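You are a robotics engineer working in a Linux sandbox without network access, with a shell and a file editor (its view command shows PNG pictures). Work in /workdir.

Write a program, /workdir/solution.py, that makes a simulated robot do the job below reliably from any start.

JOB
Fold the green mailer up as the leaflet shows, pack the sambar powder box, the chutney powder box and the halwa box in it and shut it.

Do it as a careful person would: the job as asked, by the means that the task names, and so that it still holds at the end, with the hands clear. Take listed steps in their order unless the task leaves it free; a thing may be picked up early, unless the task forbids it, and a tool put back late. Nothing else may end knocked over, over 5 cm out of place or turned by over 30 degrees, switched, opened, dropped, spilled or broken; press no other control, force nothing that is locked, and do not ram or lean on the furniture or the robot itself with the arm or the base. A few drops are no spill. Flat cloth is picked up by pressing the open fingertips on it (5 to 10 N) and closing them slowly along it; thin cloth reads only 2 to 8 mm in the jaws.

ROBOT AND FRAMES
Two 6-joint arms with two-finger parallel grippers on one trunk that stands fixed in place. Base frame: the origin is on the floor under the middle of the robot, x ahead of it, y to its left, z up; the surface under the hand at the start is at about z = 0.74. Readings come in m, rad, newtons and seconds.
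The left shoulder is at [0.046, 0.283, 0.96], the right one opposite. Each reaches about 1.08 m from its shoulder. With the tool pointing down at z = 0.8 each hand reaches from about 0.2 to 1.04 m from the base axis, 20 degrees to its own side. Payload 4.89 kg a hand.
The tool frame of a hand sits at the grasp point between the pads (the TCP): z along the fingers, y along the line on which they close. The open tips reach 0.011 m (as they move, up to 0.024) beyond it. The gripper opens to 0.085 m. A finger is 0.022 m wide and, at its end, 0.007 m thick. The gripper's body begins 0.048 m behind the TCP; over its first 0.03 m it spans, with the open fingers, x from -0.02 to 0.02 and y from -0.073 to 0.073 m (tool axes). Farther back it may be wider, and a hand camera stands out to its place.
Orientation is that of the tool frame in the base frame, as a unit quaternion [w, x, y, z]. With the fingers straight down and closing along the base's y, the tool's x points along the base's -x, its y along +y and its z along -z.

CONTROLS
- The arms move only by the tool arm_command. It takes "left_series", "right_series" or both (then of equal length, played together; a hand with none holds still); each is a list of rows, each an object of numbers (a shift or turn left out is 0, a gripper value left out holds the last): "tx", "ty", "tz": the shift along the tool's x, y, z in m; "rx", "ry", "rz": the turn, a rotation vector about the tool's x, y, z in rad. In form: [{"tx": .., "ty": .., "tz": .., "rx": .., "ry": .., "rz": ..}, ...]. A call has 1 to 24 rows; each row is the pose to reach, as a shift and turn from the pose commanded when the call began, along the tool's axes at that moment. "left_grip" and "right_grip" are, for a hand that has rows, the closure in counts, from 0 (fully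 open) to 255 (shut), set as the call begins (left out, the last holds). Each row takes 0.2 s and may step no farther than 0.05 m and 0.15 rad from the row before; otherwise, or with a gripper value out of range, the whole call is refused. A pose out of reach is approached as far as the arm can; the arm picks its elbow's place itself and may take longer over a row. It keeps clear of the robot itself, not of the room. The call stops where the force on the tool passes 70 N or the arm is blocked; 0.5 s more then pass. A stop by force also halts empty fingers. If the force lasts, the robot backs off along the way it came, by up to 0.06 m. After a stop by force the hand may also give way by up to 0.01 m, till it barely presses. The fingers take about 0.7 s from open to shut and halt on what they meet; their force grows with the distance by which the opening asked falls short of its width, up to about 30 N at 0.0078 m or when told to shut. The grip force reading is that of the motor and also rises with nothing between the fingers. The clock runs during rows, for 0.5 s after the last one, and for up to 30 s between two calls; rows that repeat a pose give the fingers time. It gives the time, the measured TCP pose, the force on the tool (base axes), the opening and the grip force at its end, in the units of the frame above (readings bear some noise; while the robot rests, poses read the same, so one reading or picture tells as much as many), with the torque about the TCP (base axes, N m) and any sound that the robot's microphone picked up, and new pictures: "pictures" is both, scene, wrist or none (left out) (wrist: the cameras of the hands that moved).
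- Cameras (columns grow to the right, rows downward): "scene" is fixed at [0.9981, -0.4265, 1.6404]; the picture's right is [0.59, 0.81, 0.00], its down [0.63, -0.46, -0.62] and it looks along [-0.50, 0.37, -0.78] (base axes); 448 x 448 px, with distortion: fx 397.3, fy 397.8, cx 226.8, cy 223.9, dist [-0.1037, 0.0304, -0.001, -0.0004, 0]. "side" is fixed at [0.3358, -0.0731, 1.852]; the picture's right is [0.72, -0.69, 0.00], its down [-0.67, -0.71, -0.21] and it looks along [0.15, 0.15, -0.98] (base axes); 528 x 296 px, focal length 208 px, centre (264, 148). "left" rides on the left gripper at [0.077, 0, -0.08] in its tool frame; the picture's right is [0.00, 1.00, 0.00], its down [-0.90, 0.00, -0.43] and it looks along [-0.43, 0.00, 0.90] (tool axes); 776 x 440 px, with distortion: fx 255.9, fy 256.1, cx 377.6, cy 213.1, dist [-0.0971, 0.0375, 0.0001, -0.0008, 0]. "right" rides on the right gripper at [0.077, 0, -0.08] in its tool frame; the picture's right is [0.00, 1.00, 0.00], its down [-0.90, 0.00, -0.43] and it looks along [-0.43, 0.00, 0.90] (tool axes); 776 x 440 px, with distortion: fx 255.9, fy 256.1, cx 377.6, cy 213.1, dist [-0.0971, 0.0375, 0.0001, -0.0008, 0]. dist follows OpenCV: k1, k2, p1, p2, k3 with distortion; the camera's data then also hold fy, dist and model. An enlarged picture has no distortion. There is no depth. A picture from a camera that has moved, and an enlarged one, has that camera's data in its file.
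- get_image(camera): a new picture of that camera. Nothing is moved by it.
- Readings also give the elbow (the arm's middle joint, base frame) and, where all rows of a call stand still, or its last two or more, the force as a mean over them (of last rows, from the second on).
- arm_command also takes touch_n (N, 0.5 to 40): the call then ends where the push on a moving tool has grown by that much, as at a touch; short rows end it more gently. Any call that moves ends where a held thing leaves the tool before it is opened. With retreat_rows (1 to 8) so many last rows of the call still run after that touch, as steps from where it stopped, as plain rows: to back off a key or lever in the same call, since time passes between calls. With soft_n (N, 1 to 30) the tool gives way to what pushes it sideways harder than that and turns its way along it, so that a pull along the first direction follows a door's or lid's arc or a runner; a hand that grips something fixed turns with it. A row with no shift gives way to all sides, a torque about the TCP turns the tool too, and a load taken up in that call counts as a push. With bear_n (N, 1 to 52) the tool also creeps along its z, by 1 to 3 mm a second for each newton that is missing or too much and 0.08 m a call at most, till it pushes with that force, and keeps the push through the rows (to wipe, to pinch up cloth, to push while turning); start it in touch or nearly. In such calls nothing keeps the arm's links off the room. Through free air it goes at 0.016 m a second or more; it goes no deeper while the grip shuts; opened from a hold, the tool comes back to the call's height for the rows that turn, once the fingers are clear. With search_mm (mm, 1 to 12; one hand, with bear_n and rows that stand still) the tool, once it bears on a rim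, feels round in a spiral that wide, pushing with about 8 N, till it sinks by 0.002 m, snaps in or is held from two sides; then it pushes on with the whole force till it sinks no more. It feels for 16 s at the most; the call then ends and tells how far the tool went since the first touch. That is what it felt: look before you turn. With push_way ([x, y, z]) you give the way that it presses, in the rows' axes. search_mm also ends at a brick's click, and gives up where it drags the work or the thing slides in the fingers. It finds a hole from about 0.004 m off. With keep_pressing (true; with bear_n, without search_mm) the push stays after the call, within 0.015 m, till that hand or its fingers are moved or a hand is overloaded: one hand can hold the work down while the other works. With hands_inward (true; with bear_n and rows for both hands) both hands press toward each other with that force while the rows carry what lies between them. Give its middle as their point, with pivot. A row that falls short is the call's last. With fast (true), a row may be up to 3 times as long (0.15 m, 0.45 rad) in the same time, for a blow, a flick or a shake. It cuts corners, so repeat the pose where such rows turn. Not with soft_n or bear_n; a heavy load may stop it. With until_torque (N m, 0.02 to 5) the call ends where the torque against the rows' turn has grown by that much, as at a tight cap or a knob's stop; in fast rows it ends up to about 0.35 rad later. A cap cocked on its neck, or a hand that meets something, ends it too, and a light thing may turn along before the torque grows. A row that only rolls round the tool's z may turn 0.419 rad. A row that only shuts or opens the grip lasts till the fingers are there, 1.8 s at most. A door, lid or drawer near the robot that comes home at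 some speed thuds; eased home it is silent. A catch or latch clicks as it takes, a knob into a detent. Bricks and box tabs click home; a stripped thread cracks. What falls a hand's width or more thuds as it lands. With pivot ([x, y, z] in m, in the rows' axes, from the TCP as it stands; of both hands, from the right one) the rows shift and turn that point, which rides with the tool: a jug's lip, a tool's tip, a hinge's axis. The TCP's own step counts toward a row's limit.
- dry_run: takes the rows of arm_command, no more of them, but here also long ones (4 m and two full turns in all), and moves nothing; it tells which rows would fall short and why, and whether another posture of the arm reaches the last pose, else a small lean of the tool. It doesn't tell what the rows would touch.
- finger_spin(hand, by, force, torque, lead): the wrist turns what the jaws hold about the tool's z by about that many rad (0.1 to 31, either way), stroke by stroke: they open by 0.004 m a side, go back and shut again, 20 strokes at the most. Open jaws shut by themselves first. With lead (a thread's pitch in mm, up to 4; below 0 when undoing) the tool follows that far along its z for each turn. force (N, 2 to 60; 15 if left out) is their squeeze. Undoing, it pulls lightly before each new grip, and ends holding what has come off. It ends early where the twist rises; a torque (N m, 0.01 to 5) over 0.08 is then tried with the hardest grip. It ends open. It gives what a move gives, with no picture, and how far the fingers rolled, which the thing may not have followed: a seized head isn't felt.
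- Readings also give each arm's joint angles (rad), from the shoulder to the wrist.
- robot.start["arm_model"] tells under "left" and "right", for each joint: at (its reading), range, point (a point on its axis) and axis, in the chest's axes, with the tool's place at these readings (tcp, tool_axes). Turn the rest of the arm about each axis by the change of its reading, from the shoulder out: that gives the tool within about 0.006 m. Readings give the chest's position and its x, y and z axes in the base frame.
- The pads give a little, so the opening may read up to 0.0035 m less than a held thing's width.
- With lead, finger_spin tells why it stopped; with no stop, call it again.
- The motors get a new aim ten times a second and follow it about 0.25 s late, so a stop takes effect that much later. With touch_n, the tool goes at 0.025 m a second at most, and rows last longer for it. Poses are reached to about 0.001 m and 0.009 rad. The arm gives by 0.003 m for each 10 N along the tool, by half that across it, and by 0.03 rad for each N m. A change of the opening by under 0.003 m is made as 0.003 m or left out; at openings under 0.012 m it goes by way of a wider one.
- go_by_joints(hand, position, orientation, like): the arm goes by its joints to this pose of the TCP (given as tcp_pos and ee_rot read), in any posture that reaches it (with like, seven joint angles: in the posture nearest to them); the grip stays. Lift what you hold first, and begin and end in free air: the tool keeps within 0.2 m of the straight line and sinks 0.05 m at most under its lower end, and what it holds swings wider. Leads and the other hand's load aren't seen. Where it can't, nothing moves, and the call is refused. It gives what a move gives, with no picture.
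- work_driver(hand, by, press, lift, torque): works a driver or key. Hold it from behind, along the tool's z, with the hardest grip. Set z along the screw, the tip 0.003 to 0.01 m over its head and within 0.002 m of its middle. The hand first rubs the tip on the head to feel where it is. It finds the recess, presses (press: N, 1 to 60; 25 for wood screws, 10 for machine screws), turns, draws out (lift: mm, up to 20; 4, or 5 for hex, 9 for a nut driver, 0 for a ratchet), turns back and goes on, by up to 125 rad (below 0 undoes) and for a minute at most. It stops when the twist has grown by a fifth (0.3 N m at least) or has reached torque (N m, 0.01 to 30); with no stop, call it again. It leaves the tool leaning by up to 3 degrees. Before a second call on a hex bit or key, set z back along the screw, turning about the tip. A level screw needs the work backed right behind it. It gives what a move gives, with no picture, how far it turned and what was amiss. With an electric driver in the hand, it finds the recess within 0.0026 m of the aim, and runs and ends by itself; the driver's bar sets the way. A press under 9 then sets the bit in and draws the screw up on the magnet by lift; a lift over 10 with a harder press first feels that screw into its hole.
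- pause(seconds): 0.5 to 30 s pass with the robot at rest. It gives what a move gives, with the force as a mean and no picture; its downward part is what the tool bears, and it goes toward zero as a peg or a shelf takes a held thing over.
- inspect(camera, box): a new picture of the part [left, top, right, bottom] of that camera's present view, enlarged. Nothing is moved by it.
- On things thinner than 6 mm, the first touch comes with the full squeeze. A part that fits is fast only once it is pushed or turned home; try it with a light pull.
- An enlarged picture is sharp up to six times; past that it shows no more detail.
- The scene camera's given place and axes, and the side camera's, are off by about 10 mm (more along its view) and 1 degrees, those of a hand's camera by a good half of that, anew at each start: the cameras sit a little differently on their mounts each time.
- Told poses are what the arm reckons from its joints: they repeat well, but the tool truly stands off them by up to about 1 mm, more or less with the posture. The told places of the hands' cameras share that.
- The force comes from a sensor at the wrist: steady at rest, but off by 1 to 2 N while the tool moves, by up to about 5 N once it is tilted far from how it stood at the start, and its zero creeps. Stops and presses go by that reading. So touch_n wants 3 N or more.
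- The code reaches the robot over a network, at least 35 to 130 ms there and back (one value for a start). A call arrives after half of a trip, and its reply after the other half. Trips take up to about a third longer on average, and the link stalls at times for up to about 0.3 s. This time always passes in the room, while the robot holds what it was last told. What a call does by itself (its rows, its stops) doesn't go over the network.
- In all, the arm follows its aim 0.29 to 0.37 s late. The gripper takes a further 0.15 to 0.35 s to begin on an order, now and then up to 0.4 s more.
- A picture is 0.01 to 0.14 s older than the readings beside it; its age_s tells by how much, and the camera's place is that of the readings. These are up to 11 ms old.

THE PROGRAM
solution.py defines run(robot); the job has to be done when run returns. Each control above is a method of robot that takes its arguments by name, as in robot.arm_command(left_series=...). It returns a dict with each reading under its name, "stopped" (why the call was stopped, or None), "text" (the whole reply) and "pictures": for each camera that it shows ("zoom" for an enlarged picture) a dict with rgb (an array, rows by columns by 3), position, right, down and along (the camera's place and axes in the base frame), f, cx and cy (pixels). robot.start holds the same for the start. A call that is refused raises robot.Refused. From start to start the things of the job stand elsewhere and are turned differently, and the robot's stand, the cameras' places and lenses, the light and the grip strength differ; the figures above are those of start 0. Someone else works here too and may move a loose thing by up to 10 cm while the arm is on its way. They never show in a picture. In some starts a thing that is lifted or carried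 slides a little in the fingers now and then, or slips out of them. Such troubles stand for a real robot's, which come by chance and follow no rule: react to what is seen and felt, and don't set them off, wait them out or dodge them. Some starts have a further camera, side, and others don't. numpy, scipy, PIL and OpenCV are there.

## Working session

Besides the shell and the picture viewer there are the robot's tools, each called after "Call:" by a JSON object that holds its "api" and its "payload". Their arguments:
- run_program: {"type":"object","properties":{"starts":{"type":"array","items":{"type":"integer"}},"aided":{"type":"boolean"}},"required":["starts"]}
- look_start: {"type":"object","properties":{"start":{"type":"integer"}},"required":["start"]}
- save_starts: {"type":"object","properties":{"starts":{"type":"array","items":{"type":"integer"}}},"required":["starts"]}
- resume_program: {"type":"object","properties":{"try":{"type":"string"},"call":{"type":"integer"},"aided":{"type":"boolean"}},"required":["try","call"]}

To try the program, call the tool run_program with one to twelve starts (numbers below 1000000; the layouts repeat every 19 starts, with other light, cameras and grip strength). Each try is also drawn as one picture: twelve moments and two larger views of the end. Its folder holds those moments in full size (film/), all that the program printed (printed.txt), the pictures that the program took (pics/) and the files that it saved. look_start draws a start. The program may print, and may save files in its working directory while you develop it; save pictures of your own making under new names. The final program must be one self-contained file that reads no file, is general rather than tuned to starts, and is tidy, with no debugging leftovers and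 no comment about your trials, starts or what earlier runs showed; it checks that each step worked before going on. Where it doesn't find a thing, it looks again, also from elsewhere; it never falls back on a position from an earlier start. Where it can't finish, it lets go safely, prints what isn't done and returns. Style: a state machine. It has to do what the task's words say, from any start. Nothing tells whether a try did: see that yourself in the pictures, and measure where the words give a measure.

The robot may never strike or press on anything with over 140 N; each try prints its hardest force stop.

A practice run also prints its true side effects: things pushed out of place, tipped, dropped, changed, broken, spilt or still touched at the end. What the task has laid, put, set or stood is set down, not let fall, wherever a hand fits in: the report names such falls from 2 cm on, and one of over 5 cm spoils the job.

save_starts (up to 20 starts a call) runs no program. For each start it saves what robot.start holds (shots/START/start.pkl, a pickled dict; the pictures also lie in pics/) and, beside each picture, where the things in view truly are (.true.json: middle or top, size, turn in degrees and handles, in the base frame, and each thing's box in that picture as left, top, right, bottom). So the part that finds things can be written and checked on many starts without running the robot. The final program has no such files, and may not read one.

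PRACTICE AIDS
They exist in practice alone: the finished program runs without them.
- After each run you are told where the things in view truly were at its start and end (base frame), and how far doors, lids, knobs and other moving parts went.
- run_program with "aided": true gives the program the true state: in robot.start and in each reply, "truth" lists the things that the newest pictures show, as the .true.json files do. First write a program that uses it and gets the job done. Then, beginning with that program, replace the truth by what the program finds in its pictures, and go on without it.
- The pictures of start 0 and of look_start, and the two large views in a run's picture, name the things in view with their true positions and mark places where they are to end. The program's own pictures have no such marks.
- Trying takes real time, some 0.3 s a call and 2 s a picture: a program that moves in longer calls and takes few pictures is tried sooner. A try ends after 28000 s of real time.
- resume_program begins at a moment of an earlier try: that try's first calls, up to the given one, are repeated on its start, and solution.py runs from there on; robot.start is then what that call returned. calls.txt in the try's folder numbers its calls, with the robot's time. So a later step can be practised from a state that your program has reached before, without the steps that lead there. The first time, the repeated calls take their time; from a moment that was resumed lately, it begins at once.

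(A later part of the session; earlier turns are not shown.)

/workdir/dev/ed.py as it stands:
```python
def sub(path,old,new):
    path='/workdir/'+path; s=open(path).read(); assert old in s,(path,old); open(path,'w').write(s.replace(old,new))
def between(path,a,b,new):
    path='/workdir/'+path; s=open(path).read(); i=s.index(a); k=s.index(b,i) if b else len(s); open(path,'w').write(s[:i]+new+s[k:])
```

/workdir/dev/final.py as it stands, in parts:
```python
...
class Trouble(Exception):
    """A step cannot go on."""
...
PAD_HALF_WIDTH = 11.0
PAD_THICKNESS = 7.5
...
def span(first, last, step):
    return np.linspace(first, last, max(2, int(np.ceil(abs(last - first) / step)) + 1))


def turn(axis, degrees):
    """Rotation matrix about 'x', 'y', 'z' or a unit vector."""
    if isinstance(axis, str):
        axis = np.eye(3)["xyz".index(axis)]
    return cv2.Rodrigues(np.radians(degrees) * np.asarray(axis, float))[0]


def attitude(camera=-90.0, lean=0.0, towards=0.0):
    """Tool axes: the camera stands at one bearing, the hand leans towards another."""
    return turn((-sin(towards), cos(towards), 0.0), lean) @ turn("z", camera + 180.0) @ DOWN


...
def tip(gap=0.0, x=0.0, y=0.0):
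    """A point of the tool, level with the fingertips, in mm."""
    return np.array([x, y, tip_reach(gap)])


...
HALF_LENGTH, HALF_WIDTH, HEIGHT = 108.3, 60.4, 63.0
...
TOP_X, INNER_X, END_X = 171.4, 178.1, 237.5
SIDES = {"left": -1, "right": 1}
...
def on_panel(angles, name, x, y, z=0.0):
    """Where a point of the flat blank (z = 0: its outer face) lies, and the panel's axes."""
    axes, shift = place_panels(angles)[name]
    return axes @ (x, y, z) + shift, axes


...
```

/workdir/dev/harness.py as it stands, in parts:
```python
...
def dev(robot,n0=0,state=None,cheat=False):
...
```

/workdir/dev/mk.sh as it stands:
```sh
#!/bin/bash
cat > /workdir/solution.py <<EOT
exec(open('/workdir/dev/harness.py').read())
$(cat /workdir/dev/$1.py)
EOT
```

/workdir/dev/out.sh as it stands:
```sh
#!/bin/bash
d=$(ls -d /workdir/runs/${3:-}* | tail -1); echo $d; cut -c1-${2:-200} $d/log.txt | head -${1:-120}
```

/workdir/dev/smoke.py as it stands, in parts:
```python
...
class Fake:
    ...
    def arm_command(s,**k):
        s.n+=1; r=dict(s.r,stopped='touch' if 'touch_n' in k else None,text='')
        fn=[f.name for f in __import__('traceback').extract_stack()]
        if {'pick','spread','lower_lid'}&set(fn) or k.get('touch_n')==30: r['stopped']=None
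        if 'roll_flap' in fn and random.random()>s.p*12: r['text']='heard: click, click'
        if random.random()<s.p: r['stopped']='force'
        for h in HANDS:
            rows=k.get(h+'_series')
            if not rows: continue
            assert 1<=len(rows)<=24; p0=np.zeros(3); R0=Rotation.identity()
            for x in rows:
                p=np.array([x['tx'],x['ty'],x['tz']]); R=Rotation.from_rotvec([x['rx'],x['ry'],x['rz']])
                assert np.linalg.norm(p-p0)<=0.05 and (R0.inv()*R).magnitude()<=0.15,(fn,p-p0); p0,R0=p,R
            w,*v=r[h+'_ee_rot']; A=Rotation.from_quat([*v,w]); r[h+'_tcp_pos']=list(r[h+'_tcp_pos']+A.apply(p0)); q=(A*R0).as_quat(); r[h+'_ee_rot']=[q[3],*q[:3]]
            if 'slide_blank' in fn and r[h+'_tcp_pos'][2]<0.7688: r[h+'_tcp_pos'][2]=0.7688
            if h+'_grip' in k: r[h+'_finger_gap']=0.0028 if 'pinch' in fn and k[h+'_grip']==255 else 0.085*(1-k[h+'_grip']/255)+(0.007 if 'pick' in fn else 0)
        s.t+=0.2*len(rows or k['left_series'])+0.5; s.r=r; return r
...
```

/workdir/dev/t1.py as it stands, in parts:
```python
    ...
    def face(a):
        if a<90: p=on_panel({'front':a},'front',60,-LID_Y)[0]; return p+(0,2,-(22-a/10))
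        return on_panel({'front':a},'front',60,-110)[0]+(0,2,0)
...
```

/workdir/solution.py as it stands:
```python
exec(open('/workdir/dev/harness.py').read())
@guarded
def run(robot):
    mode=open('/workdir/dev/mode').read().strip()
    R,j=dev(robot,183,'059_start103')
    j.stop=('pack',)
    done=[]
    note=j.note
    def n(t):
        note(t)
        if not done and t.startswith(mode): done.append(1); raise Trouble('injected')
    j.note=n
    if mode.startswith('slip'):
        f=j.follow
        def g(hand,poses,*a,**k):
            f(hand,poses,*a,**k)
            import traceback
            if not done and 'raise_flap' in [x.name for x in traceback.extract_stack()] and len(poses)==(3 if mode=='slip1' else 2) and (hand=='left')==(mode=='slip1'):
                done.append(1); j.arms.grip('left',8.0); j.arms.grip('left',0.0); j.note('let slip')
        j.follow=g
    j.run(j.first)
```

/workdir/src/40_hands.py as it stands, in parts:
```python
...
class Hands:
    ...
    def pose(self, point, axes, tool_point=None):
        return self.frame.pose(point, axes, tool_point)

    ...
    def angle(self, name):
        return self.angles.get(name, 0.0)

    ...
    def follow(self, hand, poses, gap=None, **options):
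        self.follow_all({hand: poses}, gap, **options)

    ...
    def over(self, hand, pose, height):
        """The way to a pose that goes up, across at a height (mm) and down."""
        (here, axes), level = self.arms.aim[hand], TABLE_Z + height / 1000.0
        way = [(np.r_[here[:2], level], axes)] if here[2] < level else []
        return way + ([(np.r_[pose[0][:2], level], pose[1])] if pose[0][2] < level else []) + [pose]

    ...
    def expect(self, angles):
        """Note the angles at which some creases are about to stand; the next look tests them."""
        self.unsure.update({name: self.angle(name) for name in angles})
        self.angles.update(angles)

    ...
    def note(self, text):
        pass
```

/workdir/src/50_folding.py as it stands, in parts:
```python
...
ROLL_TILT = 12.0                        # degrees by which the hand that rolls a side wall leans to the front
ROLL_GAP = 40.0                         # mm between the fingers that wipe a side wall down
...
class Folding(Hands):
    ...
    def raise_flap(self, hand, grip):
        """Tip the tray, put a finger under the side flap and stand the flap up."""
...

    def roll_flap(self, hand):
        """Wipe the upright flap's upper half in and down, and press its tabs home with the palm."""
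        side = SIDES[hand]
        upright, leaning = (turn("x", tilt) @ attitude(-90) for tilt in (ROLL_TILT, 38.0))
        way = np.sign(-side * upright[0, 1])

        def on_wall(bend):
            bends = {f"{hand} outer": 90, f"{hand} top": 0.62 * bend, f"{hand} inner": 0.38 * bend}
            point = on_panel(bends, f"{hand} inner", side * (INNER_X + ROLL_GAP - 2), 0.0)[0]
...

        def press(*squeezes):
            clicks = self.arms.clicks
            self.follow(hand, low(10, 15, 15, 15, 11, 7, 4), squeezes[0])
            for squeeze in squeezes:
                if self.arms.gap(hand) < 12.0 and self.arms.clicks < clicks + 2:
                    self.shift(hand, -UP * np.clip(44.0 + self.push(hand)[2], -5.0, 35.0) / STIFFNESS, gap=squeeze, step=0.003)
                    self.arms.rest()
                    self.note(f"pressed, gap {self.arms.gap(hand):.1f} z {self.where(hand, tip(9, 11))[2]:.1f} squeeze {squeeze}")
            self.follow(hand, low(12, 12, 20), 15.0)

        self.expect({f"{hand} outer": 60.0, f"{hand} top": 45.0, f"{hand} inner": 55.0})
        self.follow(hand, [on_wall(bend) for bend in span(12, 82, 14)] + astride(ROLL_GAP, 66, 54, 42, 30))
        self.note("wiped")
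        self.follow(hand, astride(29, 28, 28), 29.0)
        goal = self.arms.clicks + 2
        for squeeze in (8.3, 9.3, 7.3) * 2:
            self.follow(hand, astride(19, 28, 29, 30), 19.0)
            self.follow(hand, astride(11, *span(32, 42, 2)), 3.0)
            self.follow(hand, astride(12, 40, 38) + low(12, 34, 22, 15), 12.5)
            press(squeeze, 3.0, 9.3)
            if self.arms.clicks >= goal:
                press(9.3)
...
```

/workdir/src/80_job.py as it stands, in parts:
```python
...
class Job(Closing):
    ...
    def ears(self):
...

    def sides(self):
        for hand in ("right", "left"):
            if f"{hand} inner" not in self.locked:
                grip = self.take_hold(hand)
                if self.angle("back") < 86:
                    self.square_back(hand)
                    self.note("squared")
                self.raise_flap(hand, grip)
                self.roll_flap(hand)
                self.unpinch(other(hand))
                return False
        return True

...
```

```bash
cd /workdir && bash dev/out.sh 80 200
```

```text
/workdir/runs/069_start103
== sides at call 183, 367 s
[186] pinched 2.6 | L[-0.8  0.4  0.5] R[-0.4 -0.   0.5] | d[0.  0.1] 0.0 t0 | back=78 front=90 lid=4
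[189] look1  q0.91 0.465 -0.000 -91 err[-0.   1.2] -0.1 front=90 LFE=90 RFE=89 tuck=26? back=76(78) lid=6(4) LBE=90 RBE=88
[192] squared | L[-0.5  0.9 -0.6] R[0.9 0.8 1. ] | d[0.1 0.1] 0.0 t0 | back=86 front=90
[196] level again 1.0 | L[-2.   0.5  1. ] R[ 0.6  0.3 -0.2] | d[-0.3  0.5] -0.1 t0 | back=84 front=90 RI=8 RO=27 RT=9
[200] upright 0.00 | L[-1.1  1.   0.9] R[ 0.3 -0.4  0.6] | d[-0.7  0.7] 0.3 t0 | back=84 front=90 RI=6 RO=90 RT=6
[201] wiped | L[-1.4  0.5  0.2] R[-1.3 -0.   3.1] | d[-0.6  0.7] 0.3 t0 | back=84 front=90 RI=52 RO=90 RT=87
While rolling the side walls: injected
[201] recover | L[-1.4  0.5  0.2] R[-1.3 -0.   3.1] | d[-0.6  0.7] 0.3 t0 | back=84 front=90 RI=52 RO=90 RT=87
[209] look2  q0.83 0.465 -0.000 -91 err[-0.3  0.5] 0.2 front=78? LFE=90 RFE=90(88) tuck=25 back=83? lid=5 LBE=90 RBE=88 RO=52(50) RT=18(46) RI=51(24)
== sides at call 209, 413 s
[212] pinched 2.6 | L[-1.   0.7  0.2] R[-1.1 -0.3  0.4] | d[-0.5  0.4] -0.1 t0 | back=82 front=90 lid=4
[215] look1  q0.86 0.465 0.001 -91 err[0.4 1.2] -0.0 front=91 LFE=90 RFE=90(88) tuck=25? back=80(82) lid=6(4) LBE=90 RBE=88 RO=51? RT=19? RI=52?
[218] squared | L[-0.9  1.3  0.1] R[1.  0.5 1.1] | d[-0.4  0.7] -0.0 t0 | back=86 front=90 RI=24 RO=49 RT=46
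[222] level again 0.1 | L[-1.5  0.5  0.6] R[0.5 0.1 0.9] | d[-0.6  1.2] 0.3 t0 | back=84 front=90 RI=24 RO=49 RT=46
[226] upright 0.00 | L[-1.6 -0.   0.9] R[-0.4 -0.4  0. ] | d[-0.6  1.3] 0.2 t0 | back=84 front=90 RI=24 RO=57 RT=47
[227] wiped | L[-2.9 -0.3  0.2] R[ 1.   1.7 10.2] | d[-1.5  1. ] 0.3 t0 | back=85 front=90 RBE=131 RFE=139 RI=39 RO=57 RT=77
  !! call 232 stopped in row 6 (right hand): the force on the tool passed its limit at 72 N (the readings are from after the stop); the commanded pose is now the measured one
While rolling the side walls: a move was stopped (stopped in row 6 (right hand): the force on the tool passed its limit at 72 N (the readings are from after the stop); the commanded pose is now the me
[232] recover | L[-0.7  2.1 -2. ] R[-0.9 -2.   6.1] | d[-0.4  0.4] -0.4 t0 | back=67 front=90 RBE=111 RFE=94 RI=46 RO=38 RT=76
[240] look2  q0.83 0.465 -0.000 -91 err[-0.4  1. ] 0.0 front=78? LFE=90 RFE=88 tuck=25 back=68? lid=4 LBE=90 RBE=87 RO=42(38) RT=17(46) RI=51(24)
== sides at call 240, 471 s
[243] pinched 2.6 | L[-0.9 -0.4 -0.1] R[-0.7 -0.2  0.4] | d[-0.7  1.2] 0.4 t0 | back=70 front=90 lid=3
[246] look1  q0.81 0.465 0.001 -91 err[0.8 1.6] -0.0 front=90 LFE=90 RFE=89 tuck=25? back=67(70) lid=5 LBE=90 RBE=87 RO=42? RT=17? RI=51?
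[249] squared | L[-1.   0.2  0.3] R[0.2 0.7 0.4] | d[-0.7  1. ] 0.5 t0 | back=86 front=90 RI=24 RO=39 RT=45
[253] level again -0.8 | L[-0.6  0.4  0.2] R[-0.1  0.3  0. ] | d[-0.6  0.7] 0.5 t0 | back=84 front=90 RI=24 RO=39 RT=45
[257] upright 0.00 | L[-0.7  0.3  0.4] R[-0.3 -0.3  0.2] | d[-0.7  0.8] 0.4 t0 | back=84 front=90 RI=24 RO=39 RT=45
[258] wiped | L[-4.5 -0.6  0.3] R[0.6 1.8 8.4] | d[-1.7  0. ] 0.4 t0 | back=86 front=90 RBE=131 RFE=147 RI=39 RO=56 RT=78
  !! call 270 stopped in row 6 (right hand): the force on the tool passed its limit at 71 N (the readings are from after the stop); the commanded pose is now the measured one
While rolling the side walls: a move was stopped (stopped in row 6 (right hand): the force on the tool passed its limit at 71 N (the readings are from after the stop); the commanded pose is now the me
[270] recover | L[ 0.3  0.9 -1.6] R[-1.1 -2.3  5.4] | d[-1.2  1.2] 0.2 t0 | back=68 front=90 RBE=105 RFE=101 RI=48 RO=36 RT=76
[278] look2  q0.83 0.465 0.000 -91 err[0.1 0.7] 0.2 front=78? LFE=90 RFE=89 tuck=25 back=69? lid=4 LBE=90 RBE=87 RO=43(38) RT=16(46) RI=52(25)
== sides at call 278, 540 s
[281] pinched 2.6 | L[-2.4  0.2  0.7] R[-0.1  0.4  0.1] | d[0.  0.1] -0.1 t0 | back=70 front=90 lid=3
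[284] look1  q0.82 0.464 0.000 -91 err[0.3 1.7] -0.1 front=90 LFE=90 RFE=90 tuck=26? back=68(71) lid=5(3) LBE=90 RBE=87 RO=42? RT=16? RI=53?
[287] squared | L[-1.2  0.8  0.4] R[0.1 1.  0.9] | d[0.2 0.2] -0.1 t0 | back=86 front=90 RI=25 RO=39 RT=46
[291] level again 0.1 | L[-1.4  1.2  0.4] R[-0.4  0.2  0.4] | d[-0.   0.4] -0.1 t0 | back=84 front=90 RI=25 RO=39 RT=46
[295] upright 0.00 | L[-2.   1.   0.3] R[-0.5 -0.   0.5] | d[-0.   0.5] -0.1 t0 | back=84 front=90 RI=25 RO=39 RT=46
[296] wiped | L[-5.3 -0.9  0.4] R[1.7 2.4 9.9] | d[-1.6 -0.2] 0.1 t0 | back=85 front=90 RBE=131 RFE=146 RI=36 RO=56 RT=80
  !! call 301 stopped in row 6 (right hand): the force on the tool passed its limit at 71 N (the readings are from after the stop); the commanded pose is now the measured one
While rolling the side walls: a move was stopped (stopped in row 6 (right hand): the force on the tool passed its limit at 71 N (the readings are from after the stop); the commanded pose is now the me
[301] recover | L[-0.4 -2.4  5.3] R[-0.4  0.5  3.5] | d[ 0.2 -0.7] -0.8 t0 | back=77 front=91 RBE=115 RFE=94 RI=47 RO=38 RT=76
[309] look2  q0.83 0.464 -0.000 -91 err[-0.4  1.2] -0.0 front=78? LFE=90 RFE=90 tuck=25 back=75? lid=5 LBE=90 RBE=87 RO=42(38) RT=21(46) RI=48(25)
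== sides at call 309, 597 s
[312] pinched 2.6 | L[-1.   0.6  0. ] R[-1.  -0.5  0.4] | d[-1.1 -0.2] -0.1 t0 | back=76 front=90 lid=3
[315] look1  q0.81 0.462 0.001 -91 err[0.4 1.4] -0.1 front=90 LFE=90 RFE=90 tuck=26? back=74(76) lid=5(3) LBE=90 RBE=87 RO=41? RT=21? RI=48?
[318] squared | L[-1.1  0.7  0.6] R[0.3 0.6 1.1] | d[-0.6  0. ] 0.1 t0 | back=87 front=90 RI=25 RO=38 RT=46
[322] level again 0.3 | L[-2.4  1.   0.5] R[0.1 0.1 0.7] | d[-0.3  0.1] 0.0 t0 | back=84 front=90 RI=25 RO=39 RT=46
[326] upright 0.00 | L[-2.   1.1  0.7] R[-0.4 -0.4  0.6] | d[-0.5  0.3] 0.0 t0 | back=83 front=90 RI=25 RO=39 RT=46
[327] wiped | L[-6.7 -2.5  1.2] R[2.4 1.7 5.8] | d[-2.3 -0.3] 0.2 t0 | back=87 front=90 RBE=146 RFE=160 RI=39 RO=55 RT=79
  !! call 338 stopped in row 6 (right hand): the force on the tool passed its limit at 71 N (the readings are from after the stop); the commanded pose is now the measured one
While rolling the side walls: a move was stopped (stopped in row 6 (right hand): the force on the tool passed its limit at 71 N (the readings are from after the stop); the commanded pose is now the me
[338] recover | L[-1.6 -0.4  0.3] R[-1.4 -1.3  4.4] | d[-0.9 -0.1] -0.7 t0 | back=75 front=90 RBE=111 RFE=105 RI=48 RO=36 RT=77
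[346] look2  q0.84 0.463 -0.000 -92 err[-0.2  1.2] 0.0 front=78? LFE=90 RFE=91 tuck=24 back=74? lid=5(3) LBE=90 RBE=88 RO=42(38) RT=21(47) RI=48(25)
== sides at call 346, 667 s
[349] pinched 2.6 | L[-1.6  0.5  0.3] R[-0.6 -0.2  0.4] | d[-0.3  0.1] -0.3 t0 | back=75 front=90 lid=3
[352] look1  q0.82 0.462 0.001 -92 err[0.2 1.2] -0.0 front=90 LFE=90 RFE=92 tuck=26? back=73(75) lid=5(3) LBE=90 RBE=87 RO=41? RT=22? RI=49?
[355] squared | L[-1.3  0.4 -1. ] R[0.1 0.9 1. ] | d[-0.   0.2] -0.1 t0 | back=86 front=90 RI=25 RO=38 RT=47
[359] level again 0.4 | L[-2.1 -0.1  0.4] R[-0.5  0.4  0.8] | d[-0.2  0.4] -0.2 t0 | back=84 front=90 RI=25 RO=38 RT=47
[363] upright 0.00 | L[-1.7  0.1  0.5] R[-0.6 -0.2  0.9] | d[-0.4  0.4] -0.2 t0 | back=84 front=90 RI=25 RO=38 RT=47
[364] wiped | L[-6.2 -3.3  2.5] R[ 0.3  1.4 10.1] | d[-1.1 -0.4] -0.2 t0 | back=86 front=90 RBE=136 RFE=151 RI=38 RO=57 RT=79
  !! call 369 stopped in row 6 (right hand): the force on the tool passed its limit at 72 N (the readings are from after the stop); the commanded pose is now the measured one
While rolling the side walls: a move was stopped (stopped in row 6 (right hand): the force on the tool passed its limit at 72 N (the readings are from after the stop); the commanded pose is now the me
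[369] recover | L[-0.7 -1.8  0.5] R[-0.8 -1.3  6. ] | d[-0.1 -0.8] -0.6 t0 | back=76 front=90 RBE=116 RFE=95 RI=47 RO=39 RT=76
[377] look2  q0.83 0.461 0.000 -92 err[-0.1  0.9] 0.1 front=79? LFE=90 RFE=92 tuck=25 back=74? lid=5(3) LBE=90 RBE=88 RO=42(38) RT=16(47) RI=53(25)
== sides at call 377, 725 s
[380] pinched 2.6 | L[-1.8 -0.5  0.6] R[-0.8  0.2  1. ] | d[-0.6 -0.4] -0.0 t0 | back=76 front=90 lid=3 RFE=92
[384] look1  q0.84 0.467 0.001 -90 err[0.3 1.8] -0.2 front=90 LFE=90 RFE=92 tuck=26? back=73(76) lid=5(3) LBE=90 RBE=87 RO=42? RT=16? RI=53?
[387] squared | L[-2.   0.2  0.6] R[0.1 0.7 0.9] | d[ 0.  -0.6] -0.1 t0 | back=86 front=90 RI=25 RO=38 RT=47
[391] level again -0.2 | L[-1.8  0.2  0.2] R[-0.4 -0.3  0.8] | d[ 0.3 -1. ] -0.4 t0 | back=84 front=90 RI=25 RO=38 RT=47
[395] upright 0.00 | L[-1.3  0.3  0.5] R[-0.8 -0.1  0.5] | d[ 0.3 -0.9] -0.4 t0 | back=83 front=90 RI=25 RO=38 RT=47
[396] wiped | L[-6.9 -2.   0.9] R[2.2 4.  8.3] | d[-0.9 -1.5] -0.2 t0 | back=87 front=90 RBE=145 RFE=158 RI=40 RO=56 RT=77
  !! call 401 stopped in row 6 (right hand): the force on the tool passed its limit at 71 N (the readings are from after the stop); the commanded pose is now the measured one
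While rolling the side walls: a move was stopped (stopped in row 6 (right hand): the force on the tool passed its limit at 71 N (the readings are from after the stop); the commanded pose is now the me
[401] recover | L[-1.  -0.8  0.6] R[-0.7  0.1  3.4] | d[ 0.3 -1.6] -0.9 t0 | back=78 front=90 RBE=117 RFE=103 RI=46 RO=39 RT=76
[409] look2  q0.85 0.468 -0.001 -91 err[-0.4  1.1] 0.2 front=78? LFE=90 RFE=93 tuck=25 back=77? lid=5 LBE=90 RBE=87 RO=50(48) RT=21(47) RI=52(26)
== sides at call 409, 784 s
[412] pinched 2.6 | L[-1.3  0.1  0.5] R[-0.9  0.4  0.6] | d[-0.5  1.1] -0.1 t0 | back=78 front=90 lid=3 RFE=93
[415] look1  q0.84 0.468 0.000 -91 err[0.3 1.4] -0.2 front=90 LFE=90 RFE=93 tuck=25? back=75(78) lid=6(3) LBE=91(89) RBE=87 RO=49? RT=22? RI=53?
[418] squared | L[-2.3  0.2  0.6] R[0.2 0.9 0.8] | d[-0.4  1. ] -0.1 t0 | back=86 front=90 RI=25 RO=48 RT=47
```

```bash
cd /workdir && python - <<'E'
exec(open('dev/ed.py').read())
between('src/50_folding.py','    def roll_flap(self, hand):','        def press(*squeezes):','''    def astride(self, hand, gap, z, y=0.0, tilt=ROLL_TILT, lean=0.0, outside=2.0):
        """The pose with the fingers to both sides of a side wall, the outer pad at its outer face."""
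        side = SIDES[hand]
        axes = turn("x", tilt) @ attitude(-90, lean, 90 - 90 * side)
        outer_pad = tip(gap, PAD_HALF_WIDTH, np.sign(side * axes[0, 1]) * gap / 2)
        return self.pose((side * (HALF_LENGTH + outside), y, z), axes, outer_pad)

    def wipe_flap(self, hand):
        """Wipe the upright flap's upper half in and down."""
        side, axes = SIDES[hand], turn("x", ROLL_TILT) @ attitude(-90)
        back = tip(ROLL_GAP, PAD_HALF_WIDTH, np.sign(-side * axes[0, 1]) * (ROLL_GAP / 2 + PAD_THICKNESS))

        def on_wall(bend):
            bends = {f"{hand} outer": 90, f"{hand} top": 0.62 * bend, f"{hand} inner": 0.38 * bend}
            return self.pose(on_panel(bends, f"{hand} inner", side * (INNER_X + ROLL_GAP - 2), 0.0)[0], axes, back)

        self.expect({f"{hand} outer": 55.0, f"{hand} top": 50.0, f"{hand} inner": 40.0})
        self.follow(hand, [on_wall(bend) for bend in span(12, 82, 14)]
                    + [self.astride(hand, ROLL_GAP, z) for z in (66, 54, 42, 30)])
        self.note("wiped")

    def regain_flap(self, hand):
        """Push a flap that is curled already upright from the side, and wipe its upper half down."""
        poses = [self.astride(hand, ROLL_GAP, 46, lean=45, outside=outside) for outside in span(110, 2, 12)]
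        self.follow(hand, self.over(hand, poses[0], 150.0), ROLL_GAP)
        self.arms.loaded[hand] = True
        self.expect({f"{hand} outer": 55.0, f"{hand} top": 50.0, f"{hand} inner": 40.0})
        self.follow(hand, poses[1:] + [self.astride(hand, ROLL_GAP, z, lean=lean) for z, lean in ((46, 22), (42, 0), (30, 0))])
        self.note("regained")

    def latch_flap(self, hand):
        """Close the fingers on the wiped flap, and press its tabs home with the palm."""
        def astride(gap, *heights):
            return [self.astride(hand, gap, z) for z in heights]

        def low(gap, *heights):
            return [self.astride(hand, gap, z, y=12.0, tilt=38.0) for z in heights]

''')
sub('src/50_folding.py','''        self.expect({f"{hand} outer": 60.0, f"{hand} top": 45.0, f"{hand} inner": 55.0})
        self.follow(hand, [on_wall(bend) for bend in span(12, 82, 14)] + astride(ROLL_GAP, 66, 54, 42, 30))
        self.note("wiped")
        self.follow(hand, astride(29''','''        self.follow(hand, astride(29''')
sub('src/80_job.py','''                self.raise_flap(hand, grip)
                self.roll_flap(hand)
''','''                if self.angle(f"{hand} top") + self.angle(f"{hand} inner") > 35:
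                    self.regain_flap(hand)
                else:
                    self.raise_flap(hand, grip)
                    self.wipe_flap(hand)
                self.latch_flap(hand)
''')
sub('src/80_job.py','''    def sides(self):
''','''    def sides(self):
        if not self.ears():
            return False
''')
sub('dev/smoke.py',"'roll_flap' in fn","'latch_flap' in fn")
E
sed -n '/def raise_flap/,$p' src/50_folding.py
```

```text
    def raise_flap(self, hand, grip):
        """Tip the tray, put a finger under the side flap and stand the flap up."""
        side, holder = SIDES[hand], other(hand)
        edge = np.array([-side * HALF_LENGTH, 0.0, 0.0])
        inward = np.array([-side, 0.0, 0.0])

        def tipped(angle):
            tilt = turn("y", -side * angle)
            return self.pose(edge + tilt @ (grip[0] - edge), tilt @ grip[1])

        def under(angle, gap=0.0):
            axes = (turn("x", np.interp(angle, (35, 85), (5, ROLL_TILT)))
                    @ attitude(-90, np.interp(angle, (25, 80), (35, 0)), 90 - 90 * side))
            bends = {f"{hand} outer": angle, f"{hand} top": 3, f"{hand} inner": 3}
            end = on_panel(bends, f"{hand} inner", side * END_X, 0.0)[0]
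            back = tip(gap, 0, np.sign(inward @ axes[:, 1]) * (gap / 2 + PAD_THICKNESS))
            return self.pose(end + 18 * axes[:, 2], axes, back)

        first = under(17)
        outside = (first[0] - self.frame.axes @ inward * 0.025, first[1])
        self.follow(hand, self.over(hand, outside, 120.0), 0.0)
        resting = self.push(holder)
        self.follow(holder, [tipped(angle) for angle in (3, 6, 9)])
        self.expect({f"{hand} outer": 30.0})
        self.follow(hand, [first, under(20)])
        self.arms.loaded[hand] = True
        self.follow_all({holder: [tipped(angle) for angle in (7, 5, 3, 1.5, 0)],
                         hand: [under(angle) for angle in (22, 24, 26, 28, 30)]})
        self.note(f"level again {resting[2] - self.push(holder)[2]:.1f}")
        if not self.has_card(holder) or resting[2] - self.push(holder)[2] > 6.0:
            raise Trouble("the front wall has slid in the fingers")
        self.follow(hand, [under(angle) for angle in span(36, 72, 9)])
        self.follow(hand, [under(angle, ROLL_GAP) for angle in (76, 80, 85, 90)], ROLL_GAP)
        where_it_lay = self.frame.to_base(grid(side * span(TOP_X, END_X - 15, 5), span(-30, 30, 10), [CARD]))
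        green = np.mean(greenness(self.views(hand)[0].colours(where_it_lay)) > GREEN)
        self.note(f"upright {green:.2f}")
        if green > 0.5:
            raise Trouble(f"the {hand} flap has not come up")

    def astride(self, hand, gap, z, y=0.0, tilt=ROLL_TILT, lean=0.0, outside=2.0):
        """The pose with the fingers to both sides of a side wall, the outer pad at its outer face."""
        side = SIDES[hand]
        axes = turn("x", tilt) @ attitude(-90, lean, 90 - 90 * side)
        outer_pad = tip(gap, PAD_HALF_WIDTH, np.sign(side * axes[0, 1]) * gap / 2)
        return self.pose((side * (HALF_LENGTH + outside), y, z), axes, outer_pad)

    def wipe_flap(self, hand):
        """Wipe the upright flap's upper half in and down."""
        side, axes = SIDES[hand], turn("x", ROLL_TILT) @ attitude(-90)
        back = tip(ROLL_GAP, PAD_HALF_WIDTH, np.sign(-side * axes[0, 1]) * (ROLL_GAP / 2 + PAD_THICKNESS))

        def on_wall(bend):
            bends = {f"{hand} outer": 90, f"{hand} top": 0.62 * bend, f"{hand} inner": 0.38 * bend}
            return self.pose(on_panel(bends, f"{hand} inner", side * (INNER_X + ROLL_GAP - 2), 0.0)[0], axes, back)

        self.expect({f"{hand} outer": 55.0, f"{hand} top": 50.0, f"{hand} inner": 40.0})
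        self.follow(hand, [on_wall(bend) for bend in span(12, 82, 14)]
                    + [self.astride(hand, ROLL_GAP, z) for z in (66, 54, 42, 30)])
        self.note("wiped")

    def regain_flap(self, hand):
        """Push a flap that is curled already upright from the side, and wipe its upper half down."""
        poses = [self.astride(hand, ROLL_GAP, 46, lean=45, outside=outside) for outside in span(110, 2, 12)]
        self.follow(hand, self.over(hand, poses[0], 150.0), ROLL_GAP)
        self.arms.loaded[hand] = True
        self.expect({f"{hand} outer": 55.0, f"{hand} top": 50.0, f"{hand} inner": 40.0})
        self.follow(hand, poses[1:] + [self.astride(hand, ROLL_GAP, z, lean=lean) for z, lean in ((46, 22), (42, 0), (30, 0))])
        self.note("regained")

    def latch_flap(self, hand):
        """Close the fingers on the wiped flap, and press its tabs home with the palm."""
        def astride(gap, *heights):
            return [self.astride(hand, gap, z) for z in heights]

        def low(gap, *heights):
            return [self.astride(hand, gap, z, y=12.0, tilt=38.0) for z in heights]

        def press(*squeezes):
            clicks = self.arms.clicks
            self.follow(hand, low(10, 15, 15, 15, 11, 7, 4), squeezes[0])
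            for squeeze in squeezes:
                if self.arms.gap(hand) < 12.0 and self.arms.clicks < clicks + 2:
                    self.shift(hand, -UP * np.clip(44.0 + self.push(hand)[2], -5.0, 35.0) / STIFFNESS, gap=squeeze, step=0.003)
                    self.arms.rest()
                    self.note(f"pressed, gap {self.arms.gap(hand):.1f} z {self.where(hand, tip(9, 11))[2]:.1f} squeeze {squeeze}")
            self.follow(hand, low(12, 12, 20), 15.0)

        self.follow(hand, astride(29, 28, 28), 29.0)
        goal = self.arms.clicks + 2
        for squeeze in (8.3, 9.3, 7.3) * 2:
            self.follow(hand, astride(19, 28, 29, 30), 19.0)
            self.follow(hand, astride(11, *span(32, 42, 2)), 3.0)
            self.follow(hand, astride(12, 40, 38) + low(12, 34, 22, 15), 12.5)
            press(squeeze, 3.0, 9.3)
            if self.arms.clicks >= goal:
                press(9.3)
                break
            self.follow(hand, low(12, 38))
        self.arms.loaded[hand] = False
        self.follow(hand, low(14, 50, 90), 26.0)
        self.note("rolled")
        if self.arms.clicks < goal - 1:
            raise Trouble(f"the {hand} wall's tabs did not click home")
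        home = {"outer": 89.5, "top": 86.0, "inner": 94.0, "front ear": 89.5, "back ear": 89.5}
        self.angles.update({f"{hand} {part}": angle for part, angle in home.items()})
        self.locked.update(f"{hand} {part}" for part in home)
        self.unsure = {name: former for name, former in self.unsure.items() if name not in self.locked}
        if f"{other(hand)} inner" in self.locked:
            self.angles.update(front=89.5, back=89.5)
            self.locked.update(("front", "back"))
```

Call:
{"api": "resume_program", "payload": {"try": "059_start103", "call": 183, "aided": true}}

```text
start 103: the program ran to its end; ended at 524 s after 87 calls; force stops 0; side effects: none; picture: runs/070_start103/film.png
truly, at the start (base frame, m): green mailer middle [0.615, 0.05, 0.741], turned -132.0 degrees; sambar powder box middle [0.493, 0.304, 0.75], turned -60.0 degrees; green mailer inside top [0.618, 0.047, 0.743], turned -132.0 degrees; chutney powder box middle [0.643, 0.317, 0.75], turned -70.0 degrees; halwa box middle [0.654, -0.411, 0.75], turned 40.0 degrees; green mailer right back ear middle [0.595, -0.109, 0.741], turned to 0.0 degrees (shut 90.0, open 0.0); green mailer right wall top middle [0.499, -0.08, 0.741], turned to 0.0 degrees (shut 90.0, open 0.0); green mailer right inner wall middle [0.476, -0.106, 0.741], turned to 0.0 degrees (shut 90.0, open 0.0); green mailer right outer wall middle [0.522, -0.054, 0.741], turned to -0.0 degrees (shut 90.0, open 0.0); green mailer right lid wing middle [0.672, -0.162, 0.741], turned to 0.0 degrees (shut 90.0, open 0.0); green mailer right front ear middle [0.46, 0.012, 0.741], turned to -0.0 degrees (shut 90.0, open 0.0); green mailer back wall middle [0.684, -0.011, 0.741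], turned to -0.0 degrees (shut 90.0, open 0.0); green mailer lid middle [0.751, -0.072, 0.741], turned to -0.0 degrees (shut 90.0, open 0.0); green mailer left front ear middle [0.635, 0.209, 0.741], turned to -0.0 degrees (shut 90.0, open 0.0); green mailer front wall middle [0.547, 0.111, 0.741], turned to 0.0 degrees (shut 90.0, open 0.0); green mailer tuck flap middle [0.816, -0.129, 0.741], turned to -0.0 degrees (shut 90.0, open 0.0)
truly, at the end (base frame, m): green mailer middle [0.466, 0.0, 0.741], turned -91.0 degrees; sambar powder box middle [0.498, 0.404, 0.75], turned 0.0 degrees; green mailer inside top [0.47, 0.0, 0.743], turned -91.0 degrees; chutney powder box middle [0.649, 0.404, 0.75], turned 0.0 degrees; halwa box middle [0.654, -0.411, 0.75], turned 40.0 degrees; green mailer tuck flap middle [0.509, -0.001, 0.947], turned to 24.1 degrees (shut 90.0, open 0.0); green mailer right lid wing middle [0.523, -0.122, 0.864], turned to -0.4 degrees (shut 90.0, open 0.0); green mailer left lid wing middle [0.526, 0.119, 0.864], turned to 0.3 degrees (shut 90.0, open 0.0); green mailer right wall top middle [0.465, -0.106, 0.805], turned to 90.1 degrees (shut 90.0, open 0.0); green mailer left wall top middle [0.467, 0.105, 0.804], turned to 93.6 degrees (shut 90.0, open 0.0); green mailer lid middle [0.524, -0.001, 0.863], turned to 3.5 degrees (shut 90.0, open 0.0); green mailer right front ear middle [0.431, -0.105, 0.772], turned to 89.5 degrees (shut 90.0, open 0.0); green mailer left front ear middle [0.434, 0.105, 0.772], turned to 89.5 degrees (shut 90.0, open 0.0); green mailer right outer wall middle [0.465, -0.109, 0.773], turned to 89.6 degrees (shut 90.0, open 0.0); green mailer right inner wall middle [0.465, -0.102, 0.773], turned to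 89.3 degrees (shut 90.0, open 0.0); green mailer left outer wall middle [0.467, 0.108, 0.773], turned to 89.6 degrees (shut 90.0, open 0.0)
truly, parts that move: green mailer right back ear turns from 90 (shut) to 0 (open) degrees: 0 at the start, 0 to 90 on the way, 89.5 at the end; green mailer right wall top turns from 90 (shut) to 0 (open) degrees: 0 at the start, -0.1 to 91.2 on the way, 90.1 at the end; green mailer right inner wall turns from 90 (shut) to 0 (open) degrees: 0 at the start, 0 to 110.6 on the way, 89.3 at the end; green mailer right outer wall turns from 90 (shut) to 0 (open) degrees: -0 at the start, -0 to 90.4 on the way, 89.6 at the end; green mailer right lid wing turns from 90 (shut) to 0 (open) degrees: 0 at the start, -0.4 to 0.2 on the way, -0.4 at the end; green mailer right front ear turns from 90 (shut) to 0 (open) degrees: -0 at the start, -0 to 90 on the way, 89.5 at the end; green mailer back wall turns from 90 (shut) to 0 (open) degrees: -0 at the start, -0 to 92.2 on the way, 88.1 at the end; green mailer lid turns from 90 (shut) to 0 (open) degrees: -0 at the start, -0 to 4.1 on the way, 3.5 at the end
```

```bash
cd /workdir && bash dev/out.sh 45 200
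```

```text
/workdir/runs/070_start103
== sides at call 183, 367 s
== ears at call 183, 367 s
[186] pinched 2.6 | L[-0.8  0.4  0.5] R[-0.4 -0.   0.5] | d[0.  0.1] 0.0 t0 | back=78 front=90 lid=4
[189] look1  q0.91 0.465 -0.000 -91 err[-0.   1.2] -0.1 front=90 LFE=90 RFE=89 tuck=26? back=76(78) lid=6(4) LBE=90 RBE=88
[192] squared | L[-0.1  0.6  0.9] R[0.5 0.6 1. ] | d[-0.   0.1] 0.0 t0 | back=86 front=90
[196] level again 1.4 | L[-2.1  1.2  1.2] R[0.8 0.8 0.3] | d[-0.3  1.1] -0.0 t0 | back=84 front=89 RI=8 RO=27 RT=9
[200] upright 0.00 | L[-2.3  0.8 -0.1] R[0.9 0.1 0.7] | d[-0.4  1.1] 0.1 t0 | back=84 front=89 RI=6 RO=90 RT=6
[201] wiped | L[-1.2  0.8 -1. ] R[-1.1  0.5  3.1] | d[-0.4  1.1] 0.2 t0 | back=84 front=90 RI=51 RO=90 RT=87
While rolling the side walls: injected
[201] recover | L[-1.2  0.8 -1. ] R[-1.1  0.5  3.1] | d[-0.4  1.1] 0.2 t0 | back=84 front=90 RI=51 RO=90 RT=87
[209] look2  q0.80 0.466 -0.000 -91 err[-0.4  1.1] -0.0 front=78? LFE=90 RFE=89 tuck=25 back=82? lid=5 LBE=90 RBE=88 RO=50 RT=40(46) RI=32(23)
== sides at call 209, 413 s
== ears at call 209, 413 s
[212] pinched 2.6 | L[-0.6  1.   0.1] R[-0.7 -0.2  0.6] | d[-0.4  0.8] 0.2 t0 | back=82 front=90 lid=4
[215] look1  q0.85 0.465 0.000 -91 err[0.2 1.4] -0.1 front=90 LFE=90 RFE=90(88) tuck=25? back=80(82) lid=6(4) LBE=90 RBE=88 RO=49? RT=41? RI=33?
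[218] squared | L[-0.5  1.6  0.4] R[0.5 0.1 1. ] | d[-0.3  1. ] 0.2 t0 | back=86 front=90 RI=23 RO=49 RT=46
[220] regained | L[0.1 0.4 0.1] R[-1.   0.2  2.7] | d[-0.4  1.1] 0.4 t0 | back=84 front=90 RI=49 RO=90 RT=89
  ~~ call 226 heard: click, click
[230] pressed, gap 9.6 z 8.4 squeeze 9.3 | L[-1.1  1.5 -1.1] R[ 2.5 -0.8 44.6] | d[0.3 0.4] 0.3 t0 | back=88 front=90 RI=89 RO=90 RT=91
[232] rolled | L[-1.5  0.5 -0.4] R[-0.9 -1.1  0.4] | d[0.3 0.4] 0.3 t0 | front=90 lid=4 RI=89 RO=90 RT=90
[238] look2  q0.89 0.466 -0.001 -91 err[-0.2  1.4] -0.2 front=90? LFE=91 tuck=25 back=87? lid=5(4) LBE=90
== sides at call 238, 472 s
== ears at call 238, 472 s
[241] pinched 2.6 | L[-0.7  0.4 -0.1] R[-0.8 -0.3  0.8] | d[-0.2  0.4] -0.1 t0 | back=88 front=90 lid=4 RI=89 RO=90 RT=90
[244] look1  q0.90 0.466 -0.002 -91 err[-0.9  0.4] 0.0 front=90 LFE=91 tuck=25? back=87 lid=5(4) LBE=90
[248] level again -0.2 | L[-1.2  1.1 -1.6] R[-0.4  0.2  0.4] | d[-0.4  0.3] -0.1 t1 | front=90 LI=8 LO=27 LT=9 RI=89 RO=90 RT=90
[252] upright 0.00 | L[-2.6  0.1  0.6] R[0.3 0.2 0. ] | d[-0.5  0.2] 0.3 t0 | front=90 LI=6 LO=90 LT=6 RI=89 RO=90 RT=90
[253] wiped | L[-0.9  0.1  3.6] R[-0.4  0.2 -0.6] | d[-0.2  0.6] 0.1 t0 | front=90 LI=36 LO=90 LT=100 RI=89 RO=90 RT=90
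  ~~ call 258 heard: click, click
[262] pressed, gap 10.6 z 6.6 squeeze 9.3 | L[-3.1 -0.3 42.8] R[-1.5  1.1 -1.9] | d[-0.3 -0. ] 0.1 t0 | front=90 LI=86 LO=90 LT=95 RI=89 RO=90 RT=90
[264] rolled | L[-1.6 -2.  -0.2] R[-0.3 -0.   0.2] | d[-0.5  0.4] 0.3 t0 | front=90 LI=86 LO=90 LT=94 RI=89 RO=90 RT=90
[270] look2  q0.90 0.465 -0.001 -91 err[-0.4  0.9] 0.1 tuck=25 lid=3
== sides at call 270, 524 s
== ears at call 270, 524 s
== pack at call 270, 524 s
EXIT
```

```bash
cd /workdir && python - <<'E'
exec(open('dev/ed.py').read())
between('src/50_folding.py','        goal = self.arms.clicks + 2\n','        home = {','''        heard = self.arms.clicks
        try:
            for squeeze in (8.3, 9.3, 7.3) * 2:
                self.follow(hand, astride(19, 28, 29, 30), 19.0)
                self.follow(hand, astride(11, *span(32, 42, 2)), 3.0)
                self.follow(hand, astride(12, 40, 38) + low(12, 34, 22, 15), 12.5)
                press(squeeze, 3.0, 9.3)
                if self.arms.clicks >= heard + 2:
                    press(9.3)
                    break
                self.follow(hand, low(12, 38))
        finally:
            if self.arms.clicks > heard:
                self.lock_side(hand)
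        self.arms.loaded[hand] = False
        self.follow(hand, low(14, 50, 90), 26.0)
        self.note("rolled")
        if self.arms.clicks == heard:
            raise Trouble(f"the {hand} wall's tabs did not click home")

    def lock_side(self, hand):
        """Note the creases that a latched side wall fixes."""
''')
E
cat > dev/t5.py <<'E'
@guarded
def run(robot):
    modes=open('/workdir/dev/mode').read().split()
    R,j=dev(robot,183,'059_start103')
    j.stop=('pack',)
    note=j.note
    def n(t):
        note(t)
        if modes and t.startswith(modes[0]): modes.pop(0); raise Trouble('injected')
    j.note=n
    j.run(j.first)
E
echo "upright pressed level wiped" > dev/mode; bash dev/mk.sh t5
```

```text
(no output)
```

Call:
{"api": "resume_program", "payload": {"try": "059_start103", "call": 183, "aided": true}}

```text
start 103: the program ran to its end; ended at 584 s after 127 calls; force stops 0; side effects: none; picture: runs/071_start103/film.png
truly, at the start (base frame, m): green mailer middle [0.615, 0.05, 0.741], turned -132.0 degrees; sambar powder box middle [0.493, 0.304, 0.75], turned -60.0 degrees; green mailer inside top [0.618, 0.047, 0.743], turned -132.0 degrees; chutney powder box middle [0.643, 0.317, 0.75], turned -70.0 degrees; halwa box middle [0.654, -0.411, 0.75], turned 40.0 degrees; green mailer right back ear middle [0.595, -0.109, 0.741], turned to 0.0 degrees (shut 90.0, open 0.0); green mailer right wall top middle [0.499, -0.08, 0.741], turned to 0.0 degrees (shut 90.0, open 0.0); green mailer right inner wall middle [0.476, -0.106, 0.741], turned to 0.0 degrees (shut 90.0, open 0.0); green mailer right outer wall middle [0.522, -0.054, 0.741], turned to -0.0 degrees (shut 90.0, open 0.0); green mailer right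 lid wing middle [0.672, -0.162, 0.741], turned to 0.0 degrees (shut 90.0, open 0.0); green mailer right front ear middle [0.46, 0.012, 0.741], turned to -0.0 degrees (shut 90.0, open 0.0); green mailer back wall middle [0.684, -0.011, 0.741], turned to -0.0 degrees (shut 90.0, open 0.0); green mailer lid middle [0.751, -0.072, 0.741], turned to -0.0 degrees (shut 90.0, open 0.0); green mailer left front ear middle [0.635, 0.209, 0.741], turned to -0.0 degrees (shut 90.0, open 0.0); green mailer front wall middle [0.547, 0.111, 0.741], turned to 0.0 degrees (shut 90.0, open 0.0); green mailer tuck flap middle [0.816, -0.129, 0.741], turned to -0.0 degrees (shut 90.0, open 0.0)
truly, at the end (base frame, m): green mailer middle [0.465, 0.001, 0.741], turned -91.0 degrees; sambar powder box middle [0.498, 0.404, 0.75], turned 0.0 degrees; green mailer inside top [0.469, 0.0, 0.743], turned -91.0 degrees; chutney powder box middle [0.649, 0.404, 0.75], turned 0.0 degrees; halwa box middle [0.654, -0.411, 0.75], turned 40.0 degrees; green mailer tuck flap middle [0.508, 0.0, 0.947], turned to 24.0 degrees (shut 90.0, open 0.0); green mailer right lid wing middle [0.521, -0.121, 0.864], turned to 0.2 degrees (shut 90.0, open 0.0); green mailer left lid wing middle [0.526, 0.12, 0.864], turned to 0.3 degrees (shut 90.0, open 0.0); green mailer right wall top middle [0.463, -0.105, 0.804], turned to 93.2 degrees (shut 90.0, open 0.0); green mailer left wall top middle [0.467, 0.106, 0.804], turned to 93.6 degrees (shut 90.0, open 0.0); green mailer lid middle [0.523, -0.001, 0.863], turned to 3.4 degrees (shut 90.0, open 0.0); green mailer right front ear middle [0.429, -0.104, 0.772], turned to 89.5 degrees (shut 90.0, open 0.0); green mailer left front ear middle [0.434,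 0.106, 0.772], turned to 89.5 degrees (shut 90.0, open 0.0); green mailer right outer wall middle [0.463, -0.108, 0.773], turned to 89.6 degrees (shut 90.0, open 0.0); green mailer right inner wall middle [0.463, -0.101, 0.773], turned to 86.1 degrees (shut 90.0, open 0.0); green mailer left outer wall middle [0.467, 0.109, 0.773], turned to 89.6 degrees (shut 90.0, open 0.0)
truly, parts that move: green mailer right back ear turns from 90 (shut) to 0 (open) degrees: 0 at the start, 0 to 90 on the way, 89.5 at the end; green mailer right wall top turns from 90 (shut) to 0 (open) degrees: 0 at the start, -1.2 to 94.6 on the way, 93.2 at the end; green mailer right inner wall turns from 90 (shut) to 0 (open) degrees: 0 at the start, -0.9 to 111 on the way, 86.1 at the end; green mailer right outer wall turns from 90 (shut) to 0 (open) degrees: -0 at the start, -0 to 90.4 on the way, 89.6 at the end; green mailer right lid wing turns from 90 (shut) to 0 (open) degrees: 0 at the start, 0 to 0.2 on the way, 0.2 at the end; green mailer right front ear turns from 90 (shut) to 0 (open) degrees: -0 at the start, -0 to 90 on the way, 89.5 at the end; green mailer back wall turns from 90 (shut) to 0 (open) degrees: -0 at the start, -0 to 92.2 on the way, 88.4 at the end; green mailer lid turns from 90 (shut) to 0 (open) degrees: -0 at the start, -0 to 4.1 on the way, 3.4 at the end
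```

```bash
cd /workdir && bash dev/out.sh 75 180 | grep -v "== ears\|pinched\|look1\|recover"
```

```text
/workdir/runs/071_start103
== sides at call 183, 367 s
[192] squared | L[-0.8 -0.1  0.1] R[0.9 0.9 0.9] | d[-0.3  0.3] 0.1 t0 | back=87 front=90
[196] level again 0.8 | L[-2.3  1.6  1.1] R[0.7 0.5 0.2] | d[-0.5  1. ] 0.1 t0 | back=85 front=90 RI=8 RO=26 RT=9
[200] upright 0.00 | L[-1.5  0.8  0.4] R[ 0.4 -0.2  0.4] | d[-1.   1.2] 0.1 t0 | back=85 front=89 RI=6 RO=90 RT=7
While rolling the side walls: injected
[208] look2  q0.85 0.466 0.000 -91 err[-0.7  0.6] 0.0 front=78? LFE=90 RFE=89 tuck=25 back=84? lid=5 LBE=90 RBE=88 RO=48
== sides at call 208, 411 s
[217] squared | L[-0.9  1.4 -0.2] R[1.1 0.5 0.9] | d[-0.8  0.9] 0.1 t0 | back=86 front=90 RO=36
[221] level again -0.1 | L[-1.2  0.7  0.5] R[0.5 0.  0.7] | d[-0.3  0.6] -0.1 t0 | back=83 front=90 RO=37
[225] upright 0.00 | L[-2.3  1.4  0.5] R[ 0.4 -0.4  0. ] | d[-0.7  1. ] 0.1 t0 | back=83 front=90 RI=5 RO=90 RT=6
[226] wiped | L[-1.7  0.6  0.1] R[-1.  -0.   2.8] | d[-0.6  0.9] 0.2 t0 | back=84 front=90 RI=57 RO=90 RT=81
  ~~ call 232 heard: click, click
[236] pressed, gap 9.6 z 7.2 squeeze 9.3 | L[-0.9  2.5  0.3] R[-0.9 -2.9 42.8] | d[-0.5  0.6] 0.0 t0 | back=88 front=90 RI=86 RO=90 RT=95
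While rolling the side walls: injected
[244] look2  q0.90 0.466 0.000 -91 err[-0.1  1.1] -0.2 front=90? LFE=91(89) tuck=24 back=87? lid=5(4) LBE=90
== sides at call 244, 478 s
[254] level again -0.4 | L[-0.9  1.1 -1.5] R[ 0.4 -0.3  0.4] | d[0.  0.2] -0.3 t1 | front=90 LI=8 LO=26 LT=9 RI=86 RO=90 RT=94
While rolling the side walls: injected
[262] look2  q0.90 0.465 0.000 -91 err[-0.3  1.1] -0.1 front=91? LFE=91(89) tuck=24 back=87? lid=6(4) LBE=90 LO=9?
== sides at call 262, 504 s
[272] level again 1.2 | L[-1.3  0.9 -1.5] R[ 0.8 -0.2  2. ] | d[-0.5  0.2] -0.1 t0 | front=90 LI=6 LO=29 LT=6 RI=86 RO=90 RT=93
[276] upright 0.00 | L[-2.1  0.2 -0.5] R[ 0.5 -0.2  0.7] | d[-0.3  0.3] -0.2 t0 | front=90 LI=6 LO=90 LT=6 RI=86 RO=90 RT=93
[277] wiped | L[-0.5 -0.8  3.2] R[-0.9  0.5 -1.3] | d[-0.3  0.9] -0.3 t0 | front=90 LI=37 LO=90 LT=100 RI=86 RO=90 RT=93
While rolling the side walls: injected
[285] look2  q0.87 0.464 -0.000 -91 err[-0.4  0.9] 0.1 front=90? LFE=92(89) tuck=24 back=87? lid=6(3) LBE=90? LO=50? LT=40(54) LI=32(15)
== sides at call 285, 538 s
[293] regained | L[-1.1  0.5  3.1] R[-0.5  0.1  0.6] | d[-0.1  1.6] -0.2 t0 | front=90 LI=37 LO=90 LT=99 RI=86 RO=90 RT=93
  ~~ call 298 heard: click, click
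[302] pressed, gap 9.6 z 6.9 squeeze 9.3 | L[-3.1 -2.7 44. ] R[-1.3  1.   0.5] | d[-0.4  0.6] -0.1 t0 | front=90 LI=86 LO=90 LT=95 RI=86 RO=90 RT=93
[304] rolled | L[-1.9 -2.1  0. ] R[-1.  -0.1  1.8] | d[-0.6  0.9] 0.0 t0 | front=90
[310] look2  q0.91 0.464 0.000 -91 err[-0.5  0.6] 0.1 tuck=25 lid=3
== sides at call 310, 584 s
== pack at call 310, 584 s
EXIT
```

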